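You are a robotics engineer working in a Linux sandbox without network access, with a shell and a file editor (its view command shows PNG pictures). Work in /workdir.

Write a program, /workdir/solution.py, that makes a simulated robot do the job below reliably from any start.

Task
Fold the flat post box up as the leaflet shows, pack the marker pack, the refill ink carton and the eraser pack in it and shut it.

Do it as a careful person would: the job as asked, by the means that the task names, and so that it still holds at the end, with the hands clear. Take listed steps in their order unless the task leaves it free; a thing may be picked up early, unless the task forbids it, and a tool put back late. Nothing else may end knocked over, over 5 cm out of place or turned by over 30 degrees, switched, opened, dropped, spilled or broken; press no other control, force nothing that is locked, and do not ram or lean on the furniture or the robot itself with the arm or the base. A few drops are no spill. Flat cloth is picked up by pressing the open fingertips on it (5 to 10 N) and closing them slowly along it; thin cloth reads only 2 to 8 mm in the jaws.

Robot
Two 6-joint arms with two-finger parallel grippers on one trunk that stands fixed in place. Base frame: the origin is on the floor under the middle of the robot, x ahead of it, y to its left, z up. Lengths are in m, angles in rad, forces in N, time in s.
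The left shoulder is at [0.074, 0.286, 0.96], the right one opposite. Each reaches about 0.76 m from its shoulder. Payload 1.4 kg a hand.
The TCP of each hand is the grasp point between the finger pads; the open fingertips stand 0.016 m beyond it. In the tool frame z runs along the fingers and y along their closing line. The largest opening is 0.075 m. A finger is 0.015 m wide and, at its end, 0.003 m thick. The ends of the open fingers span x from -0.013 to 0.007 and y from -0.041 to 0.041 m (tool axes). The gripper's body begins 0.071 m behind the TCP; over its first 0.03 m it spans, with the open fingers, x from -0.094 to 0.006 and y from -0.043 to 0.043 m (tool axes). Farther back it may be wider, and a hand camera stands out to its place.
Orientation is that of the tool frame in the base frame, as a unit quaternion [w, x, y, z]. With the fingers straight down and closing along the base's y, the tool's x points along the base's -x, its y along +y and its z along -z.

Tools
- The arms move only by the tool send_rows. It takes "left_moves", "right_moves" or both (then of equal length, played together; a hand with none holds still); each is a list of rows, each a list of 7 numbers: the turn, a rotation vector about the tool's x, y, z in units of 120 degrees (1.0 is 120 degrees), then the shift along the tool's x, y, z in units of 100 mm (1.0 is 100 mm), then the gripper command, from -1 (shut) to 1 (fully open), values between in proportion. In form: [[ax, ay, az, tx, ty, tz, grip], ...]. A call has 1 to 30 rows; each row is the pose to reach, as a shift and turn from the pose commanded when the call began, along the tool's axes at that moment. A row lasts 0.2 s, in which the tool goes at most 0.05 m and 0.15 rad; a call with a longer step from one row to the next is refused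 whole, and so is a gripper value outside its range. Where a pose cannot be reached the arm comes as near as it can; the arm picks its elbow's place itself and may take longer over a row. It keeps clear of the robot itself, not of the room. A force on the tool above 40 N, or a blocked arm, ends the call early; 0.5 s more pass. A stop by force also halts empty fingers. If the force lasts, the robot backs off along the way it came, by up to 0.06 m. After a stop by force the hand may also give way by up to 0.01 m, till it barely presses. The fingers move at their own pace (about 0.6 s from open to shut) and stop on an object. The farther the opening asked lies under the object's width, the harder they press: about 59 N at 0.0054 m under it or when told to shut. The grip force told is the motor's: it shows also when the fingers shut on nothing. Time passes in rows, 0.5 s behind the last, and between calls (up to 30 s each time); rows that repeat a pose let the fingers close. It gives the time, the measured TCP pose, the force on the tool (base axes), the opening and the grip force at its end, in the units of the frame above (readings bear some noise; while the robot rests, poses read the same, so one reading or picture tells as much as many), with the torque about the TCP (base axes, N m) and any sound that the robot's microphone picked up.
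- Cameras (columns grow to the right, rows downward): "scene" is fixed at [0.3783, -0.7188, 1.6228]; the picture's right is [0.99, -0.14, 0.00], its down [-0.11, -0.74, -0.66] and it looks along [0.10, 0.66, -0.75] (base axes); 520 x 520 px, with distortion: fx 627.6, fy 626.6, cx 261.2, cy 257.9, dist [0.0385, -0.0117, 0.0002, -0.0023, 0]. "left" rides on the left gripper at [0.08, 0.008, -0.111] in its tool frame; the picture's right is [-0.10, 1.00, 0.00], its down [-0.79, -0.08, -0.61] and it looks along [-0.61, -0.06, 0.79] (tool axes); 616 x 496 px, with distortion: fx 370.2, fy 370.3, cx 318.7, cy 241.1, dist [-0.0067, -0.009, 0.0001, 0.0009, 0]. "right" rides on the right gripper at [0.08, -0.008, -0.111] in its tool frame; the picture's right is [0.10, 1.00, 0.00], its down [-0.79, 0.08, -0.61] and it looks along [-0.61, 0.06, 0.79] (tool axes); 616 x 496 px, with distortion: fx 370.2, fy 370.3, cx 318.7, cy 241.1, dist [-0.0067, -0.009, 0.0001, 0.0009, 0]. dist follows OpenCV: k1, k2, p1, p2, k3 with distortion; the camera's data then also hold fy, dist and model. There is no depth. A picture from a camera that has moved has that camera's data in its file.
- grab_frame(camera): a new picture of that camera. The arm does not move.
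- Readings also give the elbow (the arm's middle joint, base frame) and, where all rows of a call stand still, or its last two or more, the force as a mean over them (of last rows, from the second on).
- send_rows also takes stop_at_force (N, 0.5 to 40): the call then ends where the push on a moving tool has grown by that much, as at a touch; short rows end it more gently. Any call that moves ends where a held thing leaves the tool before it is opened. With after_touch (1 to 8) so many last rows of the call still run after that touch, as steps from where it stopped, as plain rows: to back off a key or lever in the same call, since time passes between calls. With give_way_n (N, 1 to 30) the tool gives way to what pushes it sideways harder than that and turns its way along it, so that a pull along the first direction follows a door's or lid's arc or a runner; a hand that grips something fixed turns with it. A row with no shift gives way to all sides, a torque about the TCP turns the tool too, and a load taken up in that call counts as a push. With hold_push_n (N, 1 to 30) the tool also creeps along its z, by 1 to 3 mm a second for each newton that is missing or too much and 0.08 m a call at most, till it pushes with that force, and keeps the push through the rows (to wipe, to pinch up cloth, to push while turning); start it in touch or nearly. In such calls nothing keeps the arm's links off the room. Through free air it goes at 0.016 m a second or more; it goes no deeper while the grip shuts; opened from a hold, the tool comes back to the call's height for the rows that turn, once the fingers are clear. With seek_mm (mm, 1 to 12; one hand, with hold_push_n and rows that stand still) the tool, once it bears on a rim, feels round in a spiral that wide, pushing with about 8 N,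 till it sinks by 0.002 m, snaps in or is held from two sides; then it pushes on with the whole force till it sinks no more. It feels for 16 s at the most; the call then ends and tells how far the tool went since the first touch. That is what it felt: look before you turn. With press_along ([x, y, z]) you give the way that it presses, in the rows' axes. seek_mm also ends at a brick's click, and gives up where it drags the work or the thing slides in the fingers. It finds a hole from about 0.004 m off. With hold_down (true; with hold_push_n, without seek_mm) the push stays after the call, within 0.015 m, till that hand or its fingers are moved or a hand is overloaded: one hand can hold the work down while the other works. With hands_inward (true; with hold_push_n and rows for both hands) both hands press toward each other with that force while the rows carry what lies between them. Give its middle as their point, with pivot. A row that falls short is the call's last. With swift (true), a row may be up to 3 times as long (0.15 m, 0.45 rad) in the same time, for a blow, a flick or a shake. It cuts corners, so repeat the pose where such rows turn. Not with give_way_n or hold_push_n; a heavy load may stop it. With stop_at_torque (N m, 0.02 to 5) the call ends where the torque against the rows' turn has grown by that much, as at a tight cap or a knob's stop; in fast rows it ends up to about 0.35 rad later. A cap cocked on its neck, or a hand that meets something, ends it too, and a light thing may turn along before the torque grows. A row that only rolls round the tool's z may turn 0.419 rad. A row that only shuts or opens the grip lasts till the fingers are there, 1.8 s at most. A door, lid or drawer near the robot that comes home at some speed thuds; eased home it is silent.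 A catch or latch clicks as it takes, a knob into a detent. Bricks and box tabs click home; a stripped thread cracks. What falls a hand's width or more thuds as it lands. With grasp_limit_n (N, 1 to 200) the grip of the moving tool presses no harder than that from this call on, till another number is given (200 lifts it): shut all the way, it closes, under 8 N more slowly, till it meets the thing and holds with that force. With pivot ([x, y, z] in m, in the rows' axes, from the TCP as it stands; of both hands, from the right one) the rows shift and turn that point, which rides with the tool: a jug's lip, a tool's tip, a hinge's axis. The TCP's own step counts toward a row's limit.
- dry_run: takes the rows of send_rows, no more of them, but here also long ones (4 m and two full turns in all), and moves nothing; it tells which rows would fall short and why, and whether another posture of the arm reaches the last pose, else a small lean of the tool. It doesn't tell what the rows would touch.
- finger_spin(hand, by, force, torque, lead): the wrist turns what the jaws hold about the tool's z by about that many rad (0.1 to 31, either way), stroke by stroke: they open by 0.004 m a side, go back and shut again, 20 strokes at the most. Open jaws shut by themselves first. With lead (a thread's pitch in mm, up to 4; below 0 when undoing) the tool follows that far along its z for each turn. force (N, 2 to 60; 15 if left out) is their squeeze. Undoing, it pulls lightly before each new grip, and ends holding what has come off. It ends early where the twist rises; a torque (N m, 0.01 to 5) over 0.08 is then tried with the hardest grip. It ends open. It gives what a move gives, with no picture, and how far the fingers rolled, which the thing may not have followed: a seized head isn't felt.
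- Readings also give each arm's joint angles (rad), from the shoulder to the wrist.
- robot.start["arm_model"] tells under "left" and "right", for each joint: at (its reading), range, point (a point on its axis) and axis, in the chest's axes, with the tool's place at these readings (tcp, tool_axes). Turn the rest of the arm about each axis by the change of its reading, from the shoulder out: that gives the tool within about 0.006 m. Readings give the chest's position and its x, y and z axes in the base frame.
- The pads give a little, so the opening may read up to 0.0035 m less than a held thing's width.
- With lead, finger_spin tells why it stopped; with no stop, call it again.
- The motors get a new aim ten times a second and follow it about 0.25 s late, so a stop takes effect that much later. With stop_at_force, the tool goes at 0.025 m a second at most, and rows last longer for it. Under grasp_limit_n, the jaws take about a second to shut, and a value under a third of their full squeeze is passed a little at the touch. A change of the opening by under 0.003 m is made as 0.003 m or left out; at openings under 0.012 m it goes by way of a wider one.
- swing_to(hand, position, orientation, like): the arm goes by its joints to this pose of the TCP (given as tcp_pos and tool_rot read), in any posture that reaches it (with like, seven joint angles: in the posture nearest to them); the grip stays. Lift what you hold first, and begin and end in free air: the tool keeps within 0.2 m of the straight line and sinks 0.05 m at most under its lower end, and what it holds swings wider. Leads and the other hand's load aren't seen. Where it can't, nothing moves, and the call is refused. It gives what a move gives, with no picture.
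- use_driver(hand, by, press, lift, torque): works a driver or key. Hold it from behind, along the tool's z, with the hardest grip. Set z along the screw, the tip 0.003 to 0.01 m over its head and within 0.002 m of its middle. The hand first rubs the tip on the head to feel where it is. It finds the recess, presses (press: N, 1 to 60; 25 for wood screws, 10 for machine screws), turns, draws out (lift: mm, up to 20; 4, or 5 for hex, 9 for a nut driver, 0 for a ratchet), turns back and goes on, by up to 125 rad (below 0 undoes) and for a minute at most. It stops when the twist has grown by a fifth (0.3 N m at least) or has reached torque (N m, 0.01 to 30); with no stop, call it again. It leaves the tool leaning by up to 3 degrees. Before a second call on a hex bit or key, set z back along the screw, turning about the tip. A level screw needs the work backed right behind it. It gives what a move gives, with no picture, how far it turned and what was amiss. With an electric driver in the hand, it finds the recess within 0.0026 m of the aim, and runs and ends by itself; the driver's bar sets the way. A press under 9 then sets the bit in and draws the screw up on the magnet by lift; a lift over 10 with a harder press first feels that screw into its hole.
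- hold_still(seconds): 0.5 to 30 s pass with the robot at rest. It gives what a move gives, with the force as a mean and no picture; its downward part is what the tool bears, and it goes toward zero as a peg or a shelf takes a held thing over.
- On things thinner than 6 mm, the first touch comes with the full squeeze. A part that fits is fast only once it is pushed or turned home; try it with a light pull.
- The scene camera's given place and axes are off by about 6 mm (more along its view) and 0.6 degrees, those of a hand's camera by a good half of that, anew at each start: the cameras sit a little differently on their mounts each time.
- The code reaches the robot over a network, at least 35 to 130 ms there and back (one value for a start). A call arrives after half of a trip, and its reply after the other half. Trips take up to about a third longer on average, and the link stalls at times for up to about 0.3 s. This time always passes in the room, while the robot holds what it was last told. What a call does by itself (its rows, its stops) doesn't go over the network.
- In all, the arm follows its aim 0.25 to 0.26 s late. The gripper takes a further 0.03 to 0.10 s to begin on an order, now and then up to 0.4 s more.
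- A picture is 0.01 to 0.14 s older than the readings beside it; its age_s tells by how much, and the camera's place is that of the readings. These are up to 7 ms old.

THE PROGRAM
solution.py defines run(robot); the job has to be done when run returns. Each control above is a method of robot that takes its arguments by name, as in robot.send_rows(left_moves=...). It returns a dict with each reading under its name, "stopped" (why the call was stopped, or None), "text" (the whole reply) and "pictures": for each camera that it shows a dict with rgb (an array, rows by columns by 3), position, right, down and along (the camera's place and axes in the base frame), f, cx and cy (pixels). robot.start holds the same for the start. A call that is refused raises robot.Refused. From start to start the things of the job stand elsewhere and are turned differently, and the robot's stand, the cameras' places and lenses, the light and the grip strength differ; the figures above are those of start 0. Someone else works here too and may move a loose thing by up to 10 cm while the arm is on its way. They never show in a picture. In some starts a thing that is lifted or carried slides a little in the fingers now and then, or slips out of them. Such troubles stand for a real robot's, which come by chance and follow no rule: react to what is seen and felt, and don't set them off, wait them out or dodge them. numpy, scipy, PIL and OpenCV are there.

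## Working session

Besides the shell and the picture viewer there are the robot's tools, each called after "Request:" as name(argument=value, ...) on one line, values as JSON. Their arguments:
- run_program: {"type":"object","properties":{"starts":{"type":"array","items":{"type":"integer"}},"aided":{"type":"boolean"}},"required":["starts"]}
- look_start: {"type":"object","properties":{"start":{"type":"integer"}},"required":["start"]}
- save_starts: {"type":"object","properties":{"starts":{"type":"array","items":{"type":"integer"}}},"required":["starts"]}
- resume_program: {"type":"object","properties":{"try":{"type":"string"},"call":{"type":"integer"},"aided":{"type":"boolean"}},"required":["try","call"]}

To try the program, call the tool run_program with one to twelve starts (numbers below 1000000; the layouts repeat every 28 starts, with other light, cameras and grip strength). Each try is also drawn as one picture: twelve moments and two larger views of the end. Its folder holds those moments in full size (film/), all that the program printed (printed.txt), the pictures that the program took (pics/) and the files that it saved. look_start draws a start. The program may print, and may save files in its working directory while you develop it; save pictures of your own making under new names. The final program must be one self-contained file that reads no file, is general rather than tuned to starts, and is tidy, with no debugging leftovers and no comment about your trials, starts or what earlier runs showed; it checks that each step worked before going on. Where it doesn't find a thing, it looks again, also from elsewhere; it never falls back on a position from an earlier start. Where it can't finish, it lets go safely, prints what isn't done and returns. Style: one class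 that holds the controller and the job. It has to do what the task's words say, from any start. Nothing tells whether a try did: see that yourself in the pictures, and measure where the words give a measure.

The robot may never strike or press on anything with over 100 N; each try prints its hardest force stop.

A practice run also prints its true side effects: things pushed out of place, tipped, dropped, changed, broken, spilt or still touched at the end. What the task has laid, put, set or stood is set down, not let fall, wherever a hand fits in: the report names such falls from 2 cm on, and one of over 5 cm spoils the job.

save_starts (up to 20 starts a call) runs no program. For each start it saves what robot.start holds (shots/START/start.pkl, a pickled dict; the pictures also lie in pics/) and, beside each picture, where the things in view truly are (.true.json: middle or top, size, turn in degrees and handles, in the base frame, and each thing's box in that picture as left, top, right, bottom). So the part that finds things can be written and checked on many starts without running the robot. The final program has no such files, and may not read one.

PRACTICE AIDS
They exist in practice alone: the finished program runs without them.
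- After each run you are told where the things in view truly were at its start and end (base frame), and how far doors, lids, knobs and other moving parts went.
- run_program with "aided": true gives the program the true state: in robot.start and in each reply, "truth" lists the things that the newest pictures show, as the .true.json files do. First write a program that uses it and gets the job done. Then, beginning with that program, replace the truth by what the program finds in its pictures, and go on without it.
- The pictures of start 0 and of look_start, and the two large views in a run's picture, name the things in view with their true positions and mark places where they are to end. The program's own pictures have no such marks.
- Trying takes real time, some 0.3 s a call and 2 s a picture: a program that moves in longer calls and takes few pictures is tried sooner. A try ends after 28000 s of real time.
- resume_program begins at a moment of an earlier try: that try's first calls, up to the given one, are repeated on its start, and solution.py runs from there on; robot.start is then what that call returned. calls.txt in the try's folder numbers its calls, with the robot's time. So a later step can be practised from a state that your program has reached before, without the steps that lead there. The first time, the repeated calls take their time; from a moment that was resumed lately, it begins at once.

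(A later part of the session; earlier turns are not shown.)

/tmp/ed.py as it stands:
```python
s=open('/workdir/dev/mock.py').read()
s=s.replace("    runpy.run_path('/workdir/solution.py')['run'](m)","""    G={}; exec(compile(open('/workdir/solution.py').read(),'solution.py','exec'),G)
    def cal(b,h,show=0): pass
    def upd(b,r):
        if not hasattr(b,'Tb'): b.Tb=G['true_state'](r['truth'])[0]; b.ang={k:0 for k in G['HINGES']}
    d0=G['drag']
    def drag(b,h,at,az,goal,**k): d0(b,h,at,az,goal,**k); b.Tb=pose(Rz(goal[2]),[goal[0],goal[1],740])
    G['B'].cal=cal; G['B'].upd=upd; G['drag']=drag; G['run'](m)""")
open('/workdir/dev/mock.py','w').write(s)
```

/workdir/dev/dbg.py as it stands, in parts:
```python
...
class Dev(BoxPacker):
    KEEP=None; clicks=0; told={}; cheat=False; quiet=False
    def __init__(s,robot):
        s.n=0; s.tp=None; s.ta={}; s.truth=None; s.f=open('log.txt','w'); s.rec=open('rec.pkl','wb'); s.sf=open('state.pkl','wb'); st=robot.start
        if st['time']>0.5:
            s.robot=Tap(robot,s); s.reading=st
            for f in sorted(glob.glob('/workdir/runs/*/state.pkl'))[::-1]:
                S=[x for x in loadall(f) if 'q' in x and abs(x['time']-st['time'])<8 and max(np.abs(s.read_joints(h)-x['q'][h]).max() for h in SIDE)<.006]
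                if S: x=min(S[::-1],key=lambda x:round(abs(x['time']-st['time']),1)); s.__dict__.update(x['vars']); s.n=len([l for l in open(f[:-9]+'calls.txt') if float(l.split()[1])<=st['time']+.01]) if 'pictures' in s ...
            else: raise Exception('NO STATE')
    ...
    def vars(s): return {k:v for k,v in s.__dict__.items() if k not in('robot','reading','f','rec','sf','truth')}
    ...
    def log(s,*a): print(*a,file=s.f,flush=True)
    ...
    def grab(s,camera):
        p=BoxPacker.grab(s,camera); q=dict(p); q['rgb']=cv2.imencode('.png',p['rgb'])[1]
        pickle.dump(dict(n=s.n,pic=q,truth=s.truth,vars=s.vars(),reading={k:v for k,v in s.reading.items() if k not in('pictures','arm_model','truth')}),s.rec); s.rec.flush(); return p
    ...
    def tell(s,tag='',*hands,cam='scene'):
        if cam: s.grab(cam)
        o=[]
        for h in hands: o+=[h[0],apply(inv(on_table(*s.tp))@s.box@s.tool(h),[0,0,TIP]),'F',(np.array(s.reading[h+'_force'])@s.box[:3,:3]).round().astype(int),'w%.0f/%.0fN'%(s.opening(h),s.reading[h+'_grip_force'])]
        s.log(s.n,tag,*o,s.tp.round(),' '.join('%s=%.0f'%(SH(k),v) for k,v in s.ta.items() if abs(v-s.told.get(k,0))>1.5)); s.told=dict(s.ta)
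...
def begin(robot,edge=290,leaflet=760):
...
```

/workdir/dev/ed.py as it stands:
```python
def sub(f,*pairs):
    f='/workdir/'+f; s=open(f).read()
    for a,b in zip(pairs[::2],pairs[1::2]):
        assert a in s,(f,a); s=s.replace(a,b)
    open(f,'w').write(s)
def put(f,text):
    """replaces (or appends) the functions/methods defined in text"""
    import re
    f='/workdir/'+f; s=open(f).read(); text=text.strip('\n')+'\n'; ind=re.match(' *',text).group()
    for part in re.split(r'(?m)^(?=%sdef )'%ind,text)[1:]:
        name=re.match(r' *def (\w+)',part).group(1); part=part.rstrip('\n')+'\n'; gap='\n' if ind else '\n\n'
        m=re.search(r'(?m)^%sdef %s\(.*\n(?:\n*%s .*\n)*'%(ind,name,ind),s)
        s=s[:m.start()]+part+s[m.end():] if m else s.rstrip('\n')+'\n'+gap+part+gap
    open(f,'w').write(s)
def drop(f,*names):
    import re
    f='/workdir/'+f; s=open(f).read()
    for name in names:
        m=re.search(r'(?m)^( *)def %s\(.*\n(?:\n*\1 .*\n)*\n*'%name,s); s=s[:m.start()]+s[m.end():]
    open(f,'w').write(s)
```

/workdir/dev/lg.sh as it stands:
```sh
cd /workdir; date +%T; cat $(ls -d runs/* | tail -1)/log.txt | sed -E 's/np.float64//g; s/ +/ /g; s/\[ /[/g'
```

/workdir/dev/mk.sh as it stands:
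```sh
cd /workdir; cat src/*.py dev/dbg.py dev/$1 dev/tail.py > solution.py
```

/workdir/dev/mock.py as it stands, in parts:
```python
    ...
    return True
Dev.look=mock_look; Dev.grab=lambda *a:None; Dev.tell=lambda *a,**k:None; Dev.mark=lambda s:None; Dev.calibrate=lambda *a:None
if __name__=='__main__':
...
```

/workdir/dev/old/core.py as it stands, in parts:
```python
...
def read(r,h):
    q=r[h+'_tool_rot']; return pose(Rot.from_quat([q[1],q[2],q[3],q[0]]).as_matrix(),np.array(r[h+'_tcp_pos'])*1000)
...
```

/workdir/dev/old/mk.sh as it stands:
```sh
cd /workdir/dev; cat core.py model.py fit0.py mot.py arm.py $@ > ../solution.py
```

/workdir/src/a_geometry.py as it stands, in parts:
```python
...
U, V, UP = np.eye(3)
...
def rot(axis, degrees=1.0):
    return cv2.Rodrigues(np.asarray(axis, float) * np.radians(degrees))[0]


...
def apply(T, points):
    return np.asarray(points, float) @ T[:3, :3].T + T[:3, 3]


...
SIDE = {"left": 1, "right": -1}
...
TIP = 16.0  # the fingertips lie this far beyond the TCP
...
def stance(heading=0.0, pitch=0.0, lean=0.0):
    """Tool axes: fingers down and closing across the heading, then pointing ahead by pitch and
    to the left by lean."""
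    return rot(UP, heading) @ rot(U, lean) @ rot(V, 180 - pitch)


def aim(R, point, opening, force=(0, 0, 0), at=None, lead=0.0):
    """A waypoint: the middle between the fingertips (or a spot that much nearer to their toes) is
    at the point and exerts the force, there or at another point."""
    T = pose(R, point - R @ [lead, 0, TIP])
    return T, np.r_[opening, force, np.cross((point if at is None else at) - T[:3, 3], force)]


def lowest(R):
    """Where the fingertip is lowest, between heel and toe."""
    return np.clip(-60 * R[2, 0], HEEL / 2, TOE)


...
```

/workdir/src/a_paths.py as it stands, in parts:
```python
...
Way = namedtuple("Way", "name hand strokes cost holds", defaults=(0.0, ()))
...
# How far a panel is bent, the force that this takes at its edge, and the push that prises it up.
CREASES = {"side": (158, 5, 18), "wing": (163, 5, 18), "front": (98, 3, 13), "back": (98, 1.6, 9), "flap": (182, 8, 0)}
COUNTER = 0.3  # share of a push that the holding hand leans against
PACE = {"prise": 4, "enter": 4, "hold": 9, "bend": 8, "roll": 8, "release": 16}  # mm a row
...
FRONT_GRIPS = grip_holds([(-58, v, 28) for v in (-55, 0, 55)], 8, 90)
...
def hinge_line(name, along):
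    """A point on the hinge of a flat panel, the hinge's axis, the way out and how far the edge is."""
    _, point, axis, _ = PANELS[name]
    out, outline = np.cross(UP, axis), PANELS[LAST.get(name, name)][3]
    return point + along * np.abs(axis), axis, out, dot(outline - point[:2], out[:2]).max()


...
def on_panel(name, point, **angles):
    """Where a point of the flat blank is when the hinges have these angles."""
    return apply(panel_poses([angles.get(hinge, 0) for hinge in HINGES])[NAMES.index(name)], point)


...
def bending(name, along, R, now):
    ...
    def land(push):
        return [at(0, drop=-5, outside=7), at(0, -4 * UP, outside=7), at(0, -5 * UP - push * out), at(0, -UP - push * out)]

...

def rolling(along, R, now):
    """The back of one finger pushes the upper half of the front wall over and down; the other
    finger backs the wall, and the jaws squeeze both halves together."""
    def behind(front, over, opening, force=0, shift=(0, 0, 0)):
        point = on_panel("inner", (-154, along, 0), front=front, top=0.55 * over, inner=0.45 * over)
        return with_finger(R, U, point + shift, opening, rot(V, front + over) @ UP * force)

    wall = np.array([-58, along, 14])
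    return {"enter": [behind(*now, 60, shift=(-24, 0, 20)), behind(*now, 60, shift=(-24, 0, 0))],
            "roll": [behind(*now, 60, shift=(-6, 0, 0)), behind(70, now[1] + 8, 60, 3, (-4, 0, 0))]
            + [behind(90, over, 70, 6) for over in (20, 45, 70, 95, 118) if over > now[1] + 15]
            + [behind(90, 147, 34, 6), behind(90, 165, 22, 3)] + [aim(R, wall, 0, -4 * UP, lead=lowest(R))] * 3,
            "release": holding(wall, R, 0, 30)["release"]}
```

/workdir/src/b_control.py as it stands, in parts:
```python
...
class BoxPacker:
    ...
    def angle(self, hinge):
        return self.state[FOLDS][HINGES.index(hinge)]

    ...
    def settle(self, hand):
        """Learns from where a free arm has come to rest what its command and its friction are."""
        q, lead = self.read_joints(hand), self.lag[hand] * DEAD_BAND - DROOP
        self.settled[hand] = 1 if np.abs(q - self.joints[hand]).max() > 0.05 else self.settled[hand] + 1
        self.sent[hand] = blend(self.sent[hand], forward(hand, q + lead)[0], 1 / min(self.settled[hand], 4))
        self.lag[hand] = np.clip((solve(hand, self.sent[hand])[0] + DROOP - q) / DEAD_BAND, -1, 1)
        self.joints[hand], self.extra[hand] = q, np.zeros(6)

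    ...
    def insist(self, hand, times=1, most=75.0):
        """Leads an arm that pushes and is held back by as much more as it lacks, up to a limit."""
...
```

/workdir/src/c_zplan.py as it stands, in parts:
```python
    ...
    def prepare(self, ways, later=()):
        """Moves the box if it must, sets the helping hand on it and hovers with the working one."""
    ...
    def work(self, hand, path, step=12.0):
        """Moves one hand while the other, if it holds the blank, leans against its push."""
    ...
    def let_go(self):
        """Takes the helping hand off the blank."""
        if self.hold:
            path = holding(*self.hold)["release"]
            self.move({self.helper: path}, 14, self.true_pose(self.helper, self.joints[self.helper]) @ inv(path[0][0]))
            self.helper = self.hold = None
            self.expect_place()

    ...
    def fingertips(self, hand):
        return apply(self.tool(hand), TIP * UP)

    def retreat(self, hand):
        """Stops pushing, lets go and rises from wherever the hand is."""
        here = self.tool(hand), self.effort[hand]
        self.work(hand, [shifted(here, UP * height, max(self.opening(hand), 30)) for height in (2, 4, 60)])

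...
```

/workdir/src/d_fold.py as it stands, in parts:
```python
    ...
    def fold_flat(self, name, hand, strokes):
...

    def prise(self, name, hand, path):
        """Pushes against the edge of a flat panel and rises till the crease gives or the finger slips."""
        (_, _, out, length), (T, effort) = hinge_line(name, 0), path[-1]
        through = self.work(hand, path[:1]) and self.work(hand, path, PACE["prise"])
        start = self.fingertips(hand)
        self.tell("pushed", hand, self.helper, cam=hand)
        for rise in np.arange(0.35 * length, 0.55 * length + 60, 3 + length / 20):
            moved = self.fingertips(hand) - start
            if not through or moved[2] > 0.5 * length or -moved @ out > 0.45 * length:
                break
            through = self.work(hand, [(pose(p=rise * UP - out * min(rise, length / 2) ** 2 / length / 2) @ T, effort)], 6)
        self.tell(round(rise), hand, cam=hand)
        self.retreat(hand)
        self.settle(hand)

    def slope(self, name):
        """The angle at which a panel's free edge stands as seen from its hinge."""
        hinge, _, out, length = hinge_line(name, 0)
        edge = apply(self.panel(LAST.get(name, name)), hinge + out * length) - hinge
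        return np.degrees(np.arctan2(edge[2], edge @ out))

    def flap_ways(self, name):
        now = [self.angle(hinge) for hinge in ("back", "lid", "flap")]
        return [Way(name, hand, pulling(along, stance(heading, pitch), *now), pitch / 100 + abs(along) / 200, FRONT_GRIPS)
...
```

```bash
sh /workdir/dev/lg.sh
```

```text
15:03:21
resumed 047_start0 302
carry to [535.4 112. 163.6] left 1 
way left wing right [-0.5 -0.2 -0.9] [163. -38.2 2.8] [-0. 0.4 -0.9]
313 look l 0.79 [-3.5 -0.2 0.6] 
317 look r 0.76 [-4. 0.3 -0.2] 
321 pushed r [185.9 101.3 16.1] F [-3 8 -2] w45/5N l [169.7 -35. 2.4] F [-1 -5 25] w0/45N [543. 114. 163.] lw=9
323 19 r [191.1 23.9 91.4] F [-1 -9 -2] w44/0N [543. 114. 163.] lw=0
325 look r 0.71 [-2.4 0.1 -0.4] lw=0(0)
way left wing right [-0.5 -0.2 -0.9] [163. -38.2 2.8] [-0. 0.4 -0.9]
331 pushed r [192.3 32.1 51.4] F [0 2 -2] w44/0N l [170.3 -34.7 2.2] F [-3 -6 24] w0/46N [543. 114. 163.] 
333 19 r [190.7 24.9 82.6] F [-2 0 -3] w44/0N [543. 114. 163.] 
335 look r 0.71 [-2.4 0.2 -0.4] lw=-0(0)
way left wing right [-0.5 -0.2 -0.9] [163. -38.2 2.8] [-0. 0.4 -0.9]
341 pushed r [193. 32.1 51.1] F [-1 -1 -4] w44/0N l [169.5 -34.7 2.5] F [-1 -6 24] w0/45N [543. 114. 163.] 
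343 19 r [192.6 24.2 81.7] F [-1 0 -4] w44/0N [543. 114. 163.] 
345 look r 0.71 [-2.6 0.1 -0.3] lw=-0(0)
carry to [465.2 138.8 126.7] left 0 
353 look l 0.80 [-4.2 2.6 0.7] 
way back left [-0.2 -0.2 -1. ] [-58 55 28] [-0. -0.6 -0.8]
364 pushed l [240. -1.3 6.3] F [7 1 3] w44/3N r [-55. 53.5 33.6] F [-3 3 14] w9/59N [469. 139. 126.] inner=96
368 110 l [195.4 -3.2 111.2] F [1 0 -3] w44/0N [470. 139. 126.] 
370 look l 0.80 [-2. 0.7 0. ] back=-1(-0) lid=1(0)
way back left [-0.2 -0.2 -1. ] [-58 55 28] [-0. -0.6 -0.8]
376 pushed l [240.3 -1. 6.8] F [7 4 1] w44/3N r [-54.9 53.1 34. ] F [-3 2 12] w9/59N [471. 139. 126.] 
381 123 l [195.2 -3.4 124.8] F [1 0 -2] w44/0N [471. 139. 126.] lid=3
383 look l 0.80 [-1.3 1.2 0. ] back=-2(-0) lid=4
way back left [-0.3 -0.2 -0.9] [-58 55 28] [-0. -0.6 -0.8]
389 enter l [241.3 -6. 10. ] F [4 4 4] w44/0N [471. 139. 126.] 
391 [0. 0. 0.] l [216.1 -4.9 103.8] F [1 0 -4] w44/1N [472. 140. 126.] back=14 lid=18 flap=2
394 [-3. 0. 1.] l [175.2 -5. 148. ] F [3 0 0] w41/1N [472. 140. 126.] lid=25
396 [-3. 1. 1.] l [112.8 -4.5 177.6] F [2 0 0] w38/1N [472. 139. 126.] back=36 lid=42
398 [-3. 1. 1.] l [23.5 -4. 185.5] F [8 4 -3] w35/0N [472. 140. 126.] back=53 lbe=87 lid=55
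400 release l [213.6 -6.1 163.8] F [-3 -2 -2] w44/0N [472. 140. 126.] back=21 lbe=86 lid=25 flap=2
401 look l 0.79 [-3.4 3.5 0.1] back=21(21) lid=25(25)
way flap left [-0.6 -0.1 -0.8] [-58 55 28] [-0. -0.6 -0.8]
403 look l 0.76 [-3.6 3.9 0.1] 
407 grip l [207.6 -7.9 117.5] F [1 -1 2] w2/59N [472. 140. 126.] flap=11
409 pull l [213.9 -6.1 27.4] F [4 4 5] w2/59N [472. 141. 126.] back=-0 lid=-0 flap=110
413 [-13. -5. 4.] l [198.9 -3.3 24.6] F [9 2 2] w35/4N [472. 141. 126.] lid=4 flap=106
417 [-29. -10. 12.] l [191.7 -2.8 16.6] F [6 -2 -3] w35/3N [473. 140. 126.] lid=0 flap=133
421 [-24. -15. 10.] l [180.6 -3. 11.3] F [2 0 3] w34/1N [474. 140. 126.] flap=163
427 [-9. -16. -6.] l [181.9 -5.4 6.8] F [2 5 22] w34/0N [474. 140. 126.] flap=172
429 release l [207.1 -4.7 82.6] F [-1 0 -5] w34/0N [474. 140. 126.] back=5 lid=7 flap=100
430 look l 0.76 [-3.4 2. -0.5] back=4(5) lid=11(7) flap=105(100)
431 end [474. 140. 126.] 
```

```bash
cd /workdir && cat > /tmp/e.py <<'EOF'
exec(open('/workdir/dev/ed.py').read())
put('src/d_fold.py','''
    def prise(self, name, hand, path):
        """Pushes against the edge of a flat panel and rises till the crease gives or the finger slips.
        The jaws' motor bears half of the push, and tells it without the friction of the arm."""
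        (_, _, out, length), (T, effort) = hinge_line(name, 0), path[-1]
        through = self.work(hand, path[:1]) and self.work(hand, path, PACE["prise"])
        start, tips, rise = self.fingertips(hand), apply(T, TIP * UP), 0
        wanted = push = -effort[1:4] @ out
        trace = []
        for _ in range(24):
            moved, felt = self.fingertips(hand) - start, 2 * self.reading[hand + "_grip_force"]
            trace.append("%.0f/%.0f:%.0f" % (push, felt, moved[2]))
            if not through or moved[2] > 0.5 * length or -moved @ out > 0.45 * length or (felt < 1.5 and rise):
                break
            push = min(push + 0.7 * (wanted - felt), 1.8 * wanted)
            rise += (2 + length / 20) * (felt > 0.8 * wanted or push == 1.8 * wanted)
            point = tips + rise * UP - out * 0.7 * max(moved[2], 0) ** 2 / length
            force = -push * out + min(effort[3] + rise / 2, 0) * UP
            through = self.work(hand, [aim(T[:3, :3], point, effort[0], force, point + out * effort[0] / 2)], 6)
        self.tell(" ".join(trace), hand, cam=hand)
        self.retreat(hand)
        self.settle(hand)
''')
sub('src/a_paths.py','at(0, -5 * UP - push * out), at(0, -UP - push * out)]','at(0, -(4 + push / 4) * UP - push * out)]','"side": (158, 5, 18), "wing": (163, 5, 18), "front": (98, 3, 13), "back": (98, 1.6, 9), "flap": (182, 8, 0)','"side": (158, 5, 16), "wing": (163, 5, 15), "front": (98, 3, 12), "back": (98, 1.6, 9), "flap": (178, 8, 0)',
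'def rolling','''def shutting(along, R, back, lid):
    """The shut fingers lift the lid by its front corner, then push low on it, so that the back wall
    stands up before the lid comes down."""
    def at(back, lid, far, force=0.0, shift=(0, 0, 0)):
        Q = rot(V, np.interp(back + lid, (110, 170), (30, 5))) @ R
        point = on_panel("lid", (109.6 + far, along, 0), back=back, lid=lid) + shift
        return aim(Q, point, 0, rot(-V, back + lid) @ (UP + U * (0.3 if far < 100 else -0.5)) * force, lead=lowest(Q))

    return {"enter": [at(back, lid, 113, shift=(16, 0, 10)), at(back, lid, 113, shift=(10, 0, -14)),
                      at(back, lid, 113, 1, (-4, 0, -14))],
            "raise": [at(max(back, 18), max(lid, 22), 113, 2, (-4, 0, -14)), at(70, 25, 45, 3), at(90, 30, 45, 5), at(90, 52, 45, 5)],
            "lower": [at(90, 70, 45, 5), at(90, 80, 45, 6), at(90, 90, 45, 8)],
            "press": [at(90, 90, 95, 6), at(90, 90, 95, 20)],
            "release": [at(90, 90, 95, 0, (0, 0, height)) for height in (3, 60)]}


def rolling''')
EOF
python3 /tmp/e.py; cat > dev/y.py <<'EOF'
def run(robot):
    b=begin(robot); tell=b.tell
    b.tell=lambda tag,*a,**k: tell(tag,*a,**k) if isinstance(tag,str) else None
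    for name,n,least in (('left wing',3,80),('back',3,15),('flap',1,90)):
        for i in range(n):
            if b.angle(name)<least and b.angle('flap')<90: b.fold_flat(*b.prepare((b.flap_ways if name=='flap' else b.flat_ways)(name)))
        if b.angle('left wing')<80: return
    W=[Way('lid',h,shutting(a,stance(hd,p),b.angle('back'),b.angle('lid')),p/100+abs(a)/200,FRONT_GRIPS) for h,a,hd,p in product(SIDE,(-40,0,40),(90,-90),(0,25))]
    _,h,S=b.prepare(W); b.log(b.n,'SHUT')
    for k,path in S.items():
        if k=='lower': b.let_go()
        for p in path:
            b.work(h,[p],8)
            if k in('raise','lower'): b.insist(h,2,40)
            b.tell(k,h,cam='scene')
EOF
sh dev/mk.sh y.py; time python3 dev/mock.py 047 302 | tail -12
```

```text
resumed 047_start0 302
carry to [535.4 112.  163.6] left 1 
way left wing right [-0.5 -0.2 -0.9] [163.  -38.2   2.8] [-0.   0.4 -0.9]
way left wing right [-0.5 -0.2 -0.8] [163.  -38.2   2.8] [-0.   0.4 -0.9]
carry to [460.4 137.  127.6] left 0 
way back left [-0.2 -0.2 -1. ] [-58  55  28] [-0.  -0.6 -0.8]
way back left [-0.3 -0.2 -0.9] [-58  55  28] [-0.  -0.6 -0.8]
way flap left [-0.6 -0.1 -0.8] [-58  55  28] [-0.  -0.6 -0.8]
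CRASH RuntimeError('found no place where the arms reach the lid') [('run', 1278), ('run', 1268), ('prepare', 992), ('relocate', 1087)]
 mock ok 386 calls 120.6 s
real	0m25.023s
user	0m23.629s
sys	0m1.436s
```

```bash
cd /workdir && python3 - <<'EOF'
exec(open('/workdir/dev/ed.py').read())
sub('dev/y.py',"    _,h,S=b.prepare(W); b.log","    i,h,S=b.prepare([w._replace(name=str(i),strokes={k:w.strokes[k] for k in('enter','raise')}) for i,w in enumerate(W)]); S=W[int(i)].strokes; b.log")
EOF
sh dev/mk.sh y.py; time python3 dev/mock.py 047 302 | tail -5
```

```text
way back left [-0.3 -0.2 -0.9] [-58  55  28] [-0.  -0.6 -0.8]
way flap left [-0.6 -0.1 -0.8] [-58  55  28] [-0.  -0.6 -0.8]
way 6 left [-0.5 -0.  -0.9] [-58  55  28] [-0.  -0.6 -0.8]
387 SHUT
 mock ok 409 calls 137.6 s
real	0m10.622s
user	0m8.819s
sys	0m1.420s
```

Request:
resume_program(try="047_start0", call=302, aided=true)

```text
start 0: the program ran to its end; ended at 583 s after 1 calls; force stops 0; side effects: none; picture: runs/050_start0/film.png
truly, at the start (base frame, m): flat post box middle [0.441, 0.028, 0.741], turned -80.0 degrees; marker pack middle [0.481, -0.239, 0.758], turned 106.0 degrees; flat post box inside top [0.442, 0.029, 0.743], turned -80.0 degrees; refill ink carton middle [0.568, -0.238, 0.76], turned 99.0 degrees; eraser pack middle [0.639, -0.19, 0.757], turned 111.0 degrees; flat post box inner wall middle [0.303, 0.005, 0.741], turned to -0.0 degrees (shut 90.0, open 0.0); flat post box wall top middle [0.329, 0.009, 0.741], turned to -0.0 degrees (shut 90.0, open 0.0); flat post box front wall middle [0.356, 0.014, 0.741], turned to -0.0 degrees (shut 90.0, open 0.0); flat post box left front ear middle [0.335, 0.128, 0.741], turned to -0.0 degrees (shut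 90.0, open 0.0); flat post box right front ear middle [0.374, -0.1, 0.741], turned to -0.0 degrees (shut 90.0, open 0.0); flat post box left side middle [0.421, 0.142, 0.741], turned to 0.0 degrees (shut 90.0, open 0.0); flat post box right side middle [0.46, -0.086, 0.741], turned to 0.0 degrees (shut 90.0, open 0.0); flat post box back wall middle [0.525, 0.043, 0.741], turned to -0.0 degrees (shut 90.0, open 0.0); flat post box left back ear middle [0.505, 0.156, 0.741], turned to 0.0 degrees (shut 90.0, open 0.0); flat post box right back ear middle [0.544, -0.071, 0.741], turned to 0.0 degrees (shut 90.0, open 0.0); flat post box lid middle [0.605, 0.056, 0.741], turned to -0.0 degrees (shut 90.0, open 0.0)
truly, at the end (base frame, m): flat post box middle [0.463, 0.133, 0.742], turned 25.0 degrees; marker pack middle [0.481, -0.239, 0.758], turned 106.0 degrees; flat post box inside top [0.462, 0.134, 0.743], turned 25.0 degrees; refill ink carton middle [0.568, -0.238, 0.76], turned 99.0 degrees; eraser pack middle [0.639, -0.19, 0.757], turned 111.0 degrees; flat post box left lid wing middle [0.296, 0.241, 0.742], turned to 0.3 degrees (shut 90.0, open 0.0); flat post box right lid wing middle [0.47, 0.323, 0.759], turned to 89.0 degrees (shut 90.0, open 0.0); flat post box lid middle [0.392, 0.283, 0.741], turned to 0.0 degrees (shut 90.0, open 0.0); flat post box left back ear middle [0.379, 0.16, 0.765], turned to 85.1 degrees (shut 90.0, open 0.0); flat post box back wall middle [0.426, 0.21, 0.742], turned to -0.0 degrees (shut 90.0, open 0.0); flat post box lid flap middle [0.359, 0.352, 0.742], turned to 0.1 degrees (shut 90.0, open 0.0); flat post box right back ear middle [0.496, 0.215, 0.766], turned to 84.9 degrees (shut 90.0, open 0.0); flat post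 box left side middle [0.38, 0.094, 0.766], turned to 90.1 degrees (shut 90.0, open 0.0); flat post box right side middle [0.546, 0.172, 0.766], turned to 89.0 degrees (shut 90.0, open 0.0); flat post box left front ear middle [0.431, 0.053, 0.765], turned to 89.6 degrees (shut 90.0, open 0.0); flat post box inner wall middle [0.486, 0.083, 0.766], turned to 93.9 degrees (shut 90.0, open 0.0)
truly, parts that move: flat post box inner wall turns from 90 (shut) to 0 (open) degrees: -0 at the start, -0 to 93.9 on the way, 93.9 at the end; flat post box wall top turns from 90 (shut) to 0 (open) degrees: -0 at the start, -0 to -0 on the way, -0 at the end; flat post box front wall turns from 90 (shut) to 0 (open) degrees: -0 at the start, -0 to -0 on the way, -0 at the end; flat post box left front ear turns from 90 (shut) to 0 (open) degrees: -0 at the start, -0 to 89.6 on the way, 89.6 at the end; flat post box right front ear turns from 90 (shut) to 0 (open) degrees: -0 at the start, -0 to -0 on the way, -0 at the end; flat post box left side turns from 90 (shut) to 0 (open) degrees: 0 at the start, 0 to 90.1 on the way, 90.1 at the end; flat post box right side turns from 90 (shut) to 0 (open) degrees: 0 at the start, 0 to 89 on the way, 89 at the end; flat post box back wall turns from 90 (shut) to 0 (open) degrees: -0 at the start, -0 to -0 on the way, -0 at the end
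```

```bash
sh /workdir/dev/lg.sh
```

```text
15:19:13
resumed 047_start0 302
CRASH AttributeError("Can't get local object 'run.<locals>.<lambda>'") [('prepare', 988), ('let_go', 1020), ('move', 641), ('play', 1219), ('mark', 1212)]
```

```bash
cd /workdir && python3 - <<'EOF'
exec(open('/workdir/dev/ed.py').read())
sub('dev/y.py',"; tell=b.tell\n    b.tell=lambda tag,*a,**k: tell(tag,*a,**k) if isinstance(tag,str) else None\n","\n")
sub('dev/dbg.py',"        if cam: s.grab(cam)\n","        if not isinstance(tag,str) and not s.wordy: return\n        if cam: s.grab(cam)\n","KEEP=None;","wordy=False;")
sub('dev/mock.py',"Dev.mark=lambda s:None","Dev.mark=lambda s:pickle.dumps({k:v for k,v in s.vars().items() if k!='ground'})")
EOF
sh dev/mk.sh y.py; du -sh runs; df -h /workdir | tail -1
```

```text
6.7G	runs
/dev/vda        252G  8.2G   74G  10% /
```

Request:
resume_program(try="047_start0", call=302, aided=true)

```text
start 0: the program ran to its end; ended at 870 s after 203 calls; force stops 0; side effects: none; picture: runs/051_start0/film.png
truly, at the start (base frame, m): flat post box middle [0.441, 0.028, 0.741], turned -80.0 degrees; marker pack middle [0.481, -0.239, 0.758], turned 106.0 degrees; flat post box inside top [0.442, 0.029, 0.743], turned -80.0 degrees; refill ink carton middle [0.568, -0.238, 0.76], turned 99.0 degrees; eraser pack middle [0.639, -0.19, 0.757], turned 111.0 degrees; flat post box inner wall middle [0.303, 0.005, 0.741], turned to -0.0 degrees (shut 90.0, open 0.0); flat post box wall top middle [0.329, 0.009, 0.741], turned to -0.0 degrees (shut 90.0, open 0.0); flat post box front wall middle [0.356, 0.014, 0.741], turned to -0.0 degrees (shut 90.0, open 0.0); flat post box left front ear middle [0.335, 0.128,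 0.741], turned to -0.0 degrees (shut 90.0, open 0.0); flat post box right front ear middle [0.374, -0.1, 0.741], turned to -0.0 degrees (shut 90.0, open 0.0); flat post box left side middle [0.421, 0.142, 0.741], turned to 0.0 degrees (shut 90.0, open 0.0); flat post box right side middle [0.46, -0.086, 0.741], turned to 0.0 degrees (shut 90.0, open 0.0); flat post box back wall middle [0.525, 0.043, 0.741], turned to -0.0 degrees (shut 90.0, open 0.0); flat post box left back ear middle [0.505, 0.156, 0.741], turned to 0.0 degrees (shut 90.0, open 0.0); flat post box right back ear middle [0.544, -0.071, 0.741], turned to 0.0 degrees (shut 90.0, open 0.0); flat post box lid middle [0.605, 0.056, 0.741], turned to -0.0 degrees (shut 90.0, open 0.0)
truly, at the end (base frame, m): flat post box middle [0.463, -0.031, 0.745], turned -26.0 degrees; marker pack middle [0.481, -0.239, 0.758], turned 106.0 degrees; flat post box inside top [0.464, -0.03, 0.746], turned -26.0 degrees; refill ink carton middle [0.568, -0.238, 0.76], turned 99.0 degrees; eraser pack middle [0.639, -0.19, 0.757], turned 111.0 degrees; flat post box lid flap middle [0.516, 0.076, 0.857], turned to 94.9 degrees (shut 90.0, open 0.0); flat post box left lid wing middle [0.434, 0.103, 0.807], turned to 97.0 degrees (shut 90.0, open 0.0); flat post box lid middle [0.518, 0.08, 0.8], turned to 71.2 degrees (shut 90.0, open 0.0); flat post box left back ear middle [0.431, 0.05, 0.766], turned to 91.2 degrees (shut 90.0, open 0.0); flat post box left side middle [0.382, 0.01, 0.769], turned to 89.9 degrees (shut 90.0, open 0.0); flat post box back wall middle [0.501, 0.046, 0.743], turned to 7.2 degrees (shut 90.0, open 0.0); flat post box right back ear middle [0.547, -0.007, 0.766], turned to 92.3 degrees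 (shut 90.0, open 0.0); flat post box wall top middle [0.439, -0.081, 0.797], turned to 85.2 degrees (shut 90.0, open 0.0); flat post box right lid wing middle [0.589, 0.027, 0.807], turned to 89.0 degrees (shut 90.0, open 0.0); flat post box left front ear middle [0.383, -0.055, 0.773], turned to 89.6 degrees (shut 90.0, open 0.0); flat post box inner wall middle [0.44, -0.079, 0.773], turned to 93.9 degrees (shut 90.0, open 0.0)
truly, parts that move: flat post box inner wall turns from 90 (shut) to 0 (open) degrees: -0 at the start, -0 to 95.5 on the way, 93.9 at the end; flat post box wall top turns from 90 (shut) to 0 (open) degrees: -0 at the start, -0 to 86.4 on the way, 85.2 at the end; flat post box front wall turns from 90 (shut) to 0 (open) degrees: -0 at the start, -0 to 90.5 on the way, 89.4 at the end; flat post box left front ear turns from 90 (shut) to 0 (open) degrees: -0 at the start, -0 to 90 on the way, 89.6 at the end; flat post box right front ear turns from 90 (shut) to 0 (open) degrees: -0 at the start, -0 to 90 on the way, 89.9 at the end; flat post box left side turns from 90 (shut) to 0 (open) degrees: 0 at the start, 0 to 90.1 on the way, 89.9 at the end; flat post box right side turns from 90 (shut) to 0 (open) degrees: 0 at the start, 0 to 89.1 on the way, 89 at the end; flat post box back wall turns from 90 (shut) to 0 (open) degrees: -0 at the start, -0.2 to 25 on the way, 7.2 at the end
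```

```bash
sh /workdir/dev/lg.sh
```

```text
15:27:17
resumed 047_start0 302
carry to [535.4 112. 163.6] left 1 
way left wing right [-0.5 -0.2 -0.9] [163. -38.2 2.8] [-0. 0.4 -0.9]
317 look r 0.77 [-4.5 1.1 -0.2] 
 ## 323 ['stops so far: 1', 'stopped in row 2 (right hand): the arm was blocked; the commanded pose is now the measured one']
324 15/6:0 21/8:2 26/10:3 27/0:37 r [191.4 59. 46.8] F [1 1 2] w44/0N [541. 111. 163.] lw=2
 ## 325 ['stops so far: 1']
326 look r 0.73 [-2.5 -1.1 -0.6] lw=5(2)
way left wing right [-0.5 -0.2 -0.9] [163. -38.2 2.8] [-0. 0.4 -0.9]
 ## 327 ['stops so far: 1']
 ## 329 ['stops so far: 1']
 ## 330 ['stops so far: 1']
 ## 331 ['stops so far: 1']
 ## 332 ['stops so far: 1']
 ## 333 ['stops so far: 1']
 ## 334 ['stops so far: 1']
 ## 335 ['stops so far: 2', 'stopped in row 2 (right hand): the arm was blocked (hand on something outside); the commanded pose is now the ']
336 15/6:0 21/8:3 26/11:5 27/11:17 27/0:35 r [186.3 89.3 44.3] F [0 -1 2] w44/0N [539. 110. 162.] lw=44
 ## 337 ['stops so far: 2']
338 look r 0.69 [-1.5 -0.2 -0.4] lw=39(44)
way left wing right [-0.5 -0.2 -0.9] [163. -38.2 2.8] [-0. 0.4 -0.9]
 ## 339 ['stops so far: 2']
 ## 341 ['stops so far: 2']
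 ## 342 ['stops so far: 2']
 ## 343 ['stops so far: 2']
344 enter r [179.8 95.1 20.9] F [1 6 1] w41/0N [539. 110. 162.] 
 ## 345 ['stops so far: 2']
 ## 346 ['stops so far: 2']
 ## 347 ['stops so far: 2']
 ## 348 ['stops so far: 2']
 ## 349 ['stops so far: 2']
 ## 350 ['stops so far: 2']
 ## 351 ['stops so far: 2']
 ## 352 ['stops so far: 2']
 ## 353 ['stops so far: 2']
 ## 354 ['stops so far: 2']
 ## 355 ['stops so far: 2']
 ## 356 ['stops so far: 2']
 ## 357 ['stops so far: 2']
 ## 358 ['stops so far: 2']
 ## 359 ['stops so far: 2']
 ## 360 ['stops so far: 2']
 ## 361 ['stops so far: 2']
 ## 362 ['stops so far: 2']
 ## 363 ['stops so far: 2']
 ## 364 ['stops so far: 2']
 ## 365 ['stops so far: 2']
 ## 366 ['stops so far: 2']
 ## 367 ['stops so far: 2']
 ## 368 ['stops so far: 2']
369 release r [180.6 80.7 85.1] F [-1 -6 -4] w34/0N [539. 110. 162.] lw=97
370 look r 0.73 [-1.7 0.5 -0.2] lw=99(97)
 ## 371 ['stops so far: 2']
carry to [462. 135.4 125.6] left 0 
 ## 372 ['stops so far: 2']
 ## 373 ['stops so far: 2']
 ## 375 ['stops so far: 2']
 ## 376 ['stops so far: 2']
 ## 377 ['stops so far: 2']
378 look l 0.79 [-4.6 1.7 0.8] 
way back left [-0.2 -0.2 -1. ] [-58 55 28] [-0. -0.6 -0.8]
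 ## 379 ['stops so far: 2']
 ## 380 ['stops so far: 2']
 ## 382 ['stops so far: 2']
 ## 383 ['stops so far: 2']
 ## 384 ['stops so far: 2']
 ## 386 ['stops so far: 2']
 ## 387 ['stops so far: 2']
 ## 388 ['stops so far: 2']
 ## 389 ['stops so far: 2']
 ## 390 ['stops so far: 2']
 ## 391 ['stops so far: 2']
 ## 392 ['stops so far: 2']
 ## 393 ['stops so far: 2']
 ## 394 ['stops so far: 2']
 ## 395 ['stops so far: 2']
 ## 396 ['stops so far: 2']
 ## 397 ['stops so far: 2']
 ## 398 ['stops so far: 2']
 ## 399 ['stops so far: 2']
400 9/7:0 11/7:-1 12/7:-0 13/9:-0 14/7:17 15/10:19 15/8:31 16/9:44 15/8:57 16/9:73 16/7:86 16/6:101 l [202.4 -0.3 107.3] F [8 0 2] w44/3N [470. 136. 124.] back=7 lid=39 flap=6
 ## 401 ['stops so far: 2']
402 look l 0.78 [-1.3 -0.3 0.3] back=-1(-0) lid=13
way back left [-0.3 -0.2 -0.9] [-58 55 28] [-0. -0.6 -0.8]
 ## 403 ['stops so far: 2']
 ## 405 ['stops so far: 2']
 ## 406 ['stops so far: 2']
 ## 407 ['stops so far: 2']
408 enter l [239.2 -5.8 24.3] F [2 3 2] w44/0N [470. 136. 124.] back=-0 lid=12 flap=1
 ## 409 ['stops so far: 2']
 ## 410 ['stops so far: 2']
 ## 411 ['stops so far: 2']
 ## 412 ['stops so far: 2']
 ## 413 ['stops so far: 2']
 ## 414 ['stops so far: 2']
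 ## 415 ['stops so far: 2']
 ## 416 ['stops so far: 2']
 ## 417 ['stops so far: 2']
 ## 418 ['stops so far: 2']
419 release l [213. -5.7 163.1] F [-2 -1 -3] w44/0N [471. 137. 124.] lid=16
420 look l 0.79 [-1. 2. 0.3] back=-1(-0) lid=18(16)
way back left [-0.3 -0.2 -0.9] [-58 55 28] [-0. -0.6 -0.8]
 ## 421 ['stops so far: 2']
 ## 423 ['stops so far: 2']
 ## 424 ['stops so far: 2']
 ## 425 ['stops so far: 2']
426 enter l [238.2 -6.8 35.7] F [2 1 1] w44/0N [471. 137. 124.] 
 ## 427 ['stops so far: 2']
 ## 428 ['stops so far: 2']
 ## 429 ['stops so far: 2']
 ## 430 ['stops so far: 2']
 ## 431 ['stops so far: 2']
 ## 432 ['stops so far: 2']
 ## 433 ['stops so far: 2']
 ## 434 ['stops so far: 2']
 ## 435 ['stops so far: 2']
436 release l [213.3 -5. 164.4] F [-2 0 -2] w44/0N [471. 137. 124.] 
437 look l 0.79 [-1. 2.8 0.4] back=-1(-0) lid=19(17)
way flap left [-0.6 -0.1 -0.8] [-58 55 28] [-0. -0.6 -0.8]
 ## 438 ['stops so far: 2']
439 look l 0.76 [-1.6 3.4 0.3] 
 ## 440 ['stops so far: 2']
 ## 441 ['stops so far: 2']
 ## 442 ['stops so far: 2']
443 grip l [241.3 -5.2 43.7] F [1 1 1] w2/60N [470. 139. 125.] lid=10 flap=44
 ## 444 ['stops so far: 2']
445 pull l [212.9 -3.6 27.6] F [5 6 7] w2/59N [471. 139. 124.] lid=0 flap=111
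 ## 446 ['stops so far: 2']
 ## 447 ['stops so far: 2']
 ## 448 ['stops so far: 2']
 ## 449 ['stops so far: 2']
 ## 450 ['stops so far: 2']
 ## 451 ['stops so far: 2']
 ## 452 ['stops so far: 2']
 ## 453 ['stops so far: 2']
 ## 454 ['stops so far: 2']
 ## 455 ['stops so far: 2']
 ## 456 ['stops so far: 2']
 ## 457 ['stops so far: 2']
 ## 458 ['stops so far: 2']
 ## 459 ['stops so far: 2']
 ## 460 ['stops so far: 2']
461 release l [208.1 -5.9 83.8] F [1 0 -3] w34/0N [472. 139. 124.] lid=7 flap=100
462 look l 0.80 [-3.4 1.4 -0.3] back=-2(-0) lid=11(7) flap=104(100)
way 6 left [-0.5 -0. -0.9] [-58 55 28] [-0. -0.6 -0.8]
 ## 463 ['stops so far: 2']
 ## 465 ['stops so far: 2']
465 SHUT
 ## 466 ['stops so far: 2']
467 enter l [242.4 3.2 15.7] F [-1 3 3] w0/45N [472. 139. 124.] 
 ## 468 ['stops so far: 2']
469 enter l [236.7 1.8 1.1] F [3 4 11] w0/45N [472. 139. 124.] 
 ## 470 ['stops so far: 2']
471 enter l [235.2 1.6 1.3] F [12 -1 12] w0/46N [472. 139. 124.] 
 ## 472 ['stops so far: 2']
473 raise l [193.8 3.2 75. ] F [2 0 -3] w0/46N [473. 139. 124.] lid=31
 ## 474 ['stops so far: 2']
 ## 475 ['stops so far: 2']
 ## 476 ['stops so far: 2']
477 raise l [86.2 3.4 92. ] F [7 0 6] w0/45N [477. 136. 123.] back=16 lbe=94 lid=91
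 ## 478 ['stops so far: 2']
 ## 479 ['stops so far: 2']
 ## 480 ['stops so far: 2']
481 raise l [35.6 30.3 86.4] F [4 2 3] w0/46N [494. 118. 120.] back=23 lbe=153 lid=116 lw=115 rw=110
 ## 482 ['stops so far: 2']
 ## 483 ['stops so far: 2']
 ## 484 ['stops so far: 2']
485 raise l [62. 9.8 75.8] F [-4 -4 -1] w0/45N [493. 119. 120.] back=12 lw=110 rw=107
 ## 486 ['stops so far: 2']
 ## 487 ['stops so far: 2']
 ## 488 ['stops so far: 2']
489 lower l [118.3 13.5 65.1] F [4 2 0] w0/45N [526. 62. 118.] back=9 lbe=91 rbe=92 lid=82 lw=97 rw=89
 ## 490 ['stops so far: 2']
 ## 491 ['stops so far: 2']
 ## 492 ['stops so far: 2']
493 lower l [126.6 13.4 55.3] F [5 4 0] w0/45N [531. 52. 119.] 
 ## 494 ['stops so far: 2']
 ## 495 ['stops so far: 2']
 ## 496 ['stops so far: 2']
497 lower l [129.4 11.8 47.1] F [0 -1 0] w0/45N [533. 50. 120.] 
 ## 498 ['stops so far: 2']
499 press l [147.4 38.2 55.1] F [9 5 0] w0/46N [465. -30. 65.] back=7 lid=70
 ## 500 ['stops so far: 2']
501 press l [148.2 41.3 33.8] F [4 -1 8] w0/46N [464. -32. 66.] back=4 lid=77 tilt=4 flap=90
 ## 502 ['stops so far: 2']
503 release l [148.3 42.3 46.7] F [3 0 -2] w0/46N [464. -31. 65.] back=6 lid=73 tilt=2 flap=95
 ## 504 ['stops so far: 2']
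505 release l [144.1 42.8 107.8] F [0 -1 -2] w0/45N [464. -30. 64.] lid=71
```

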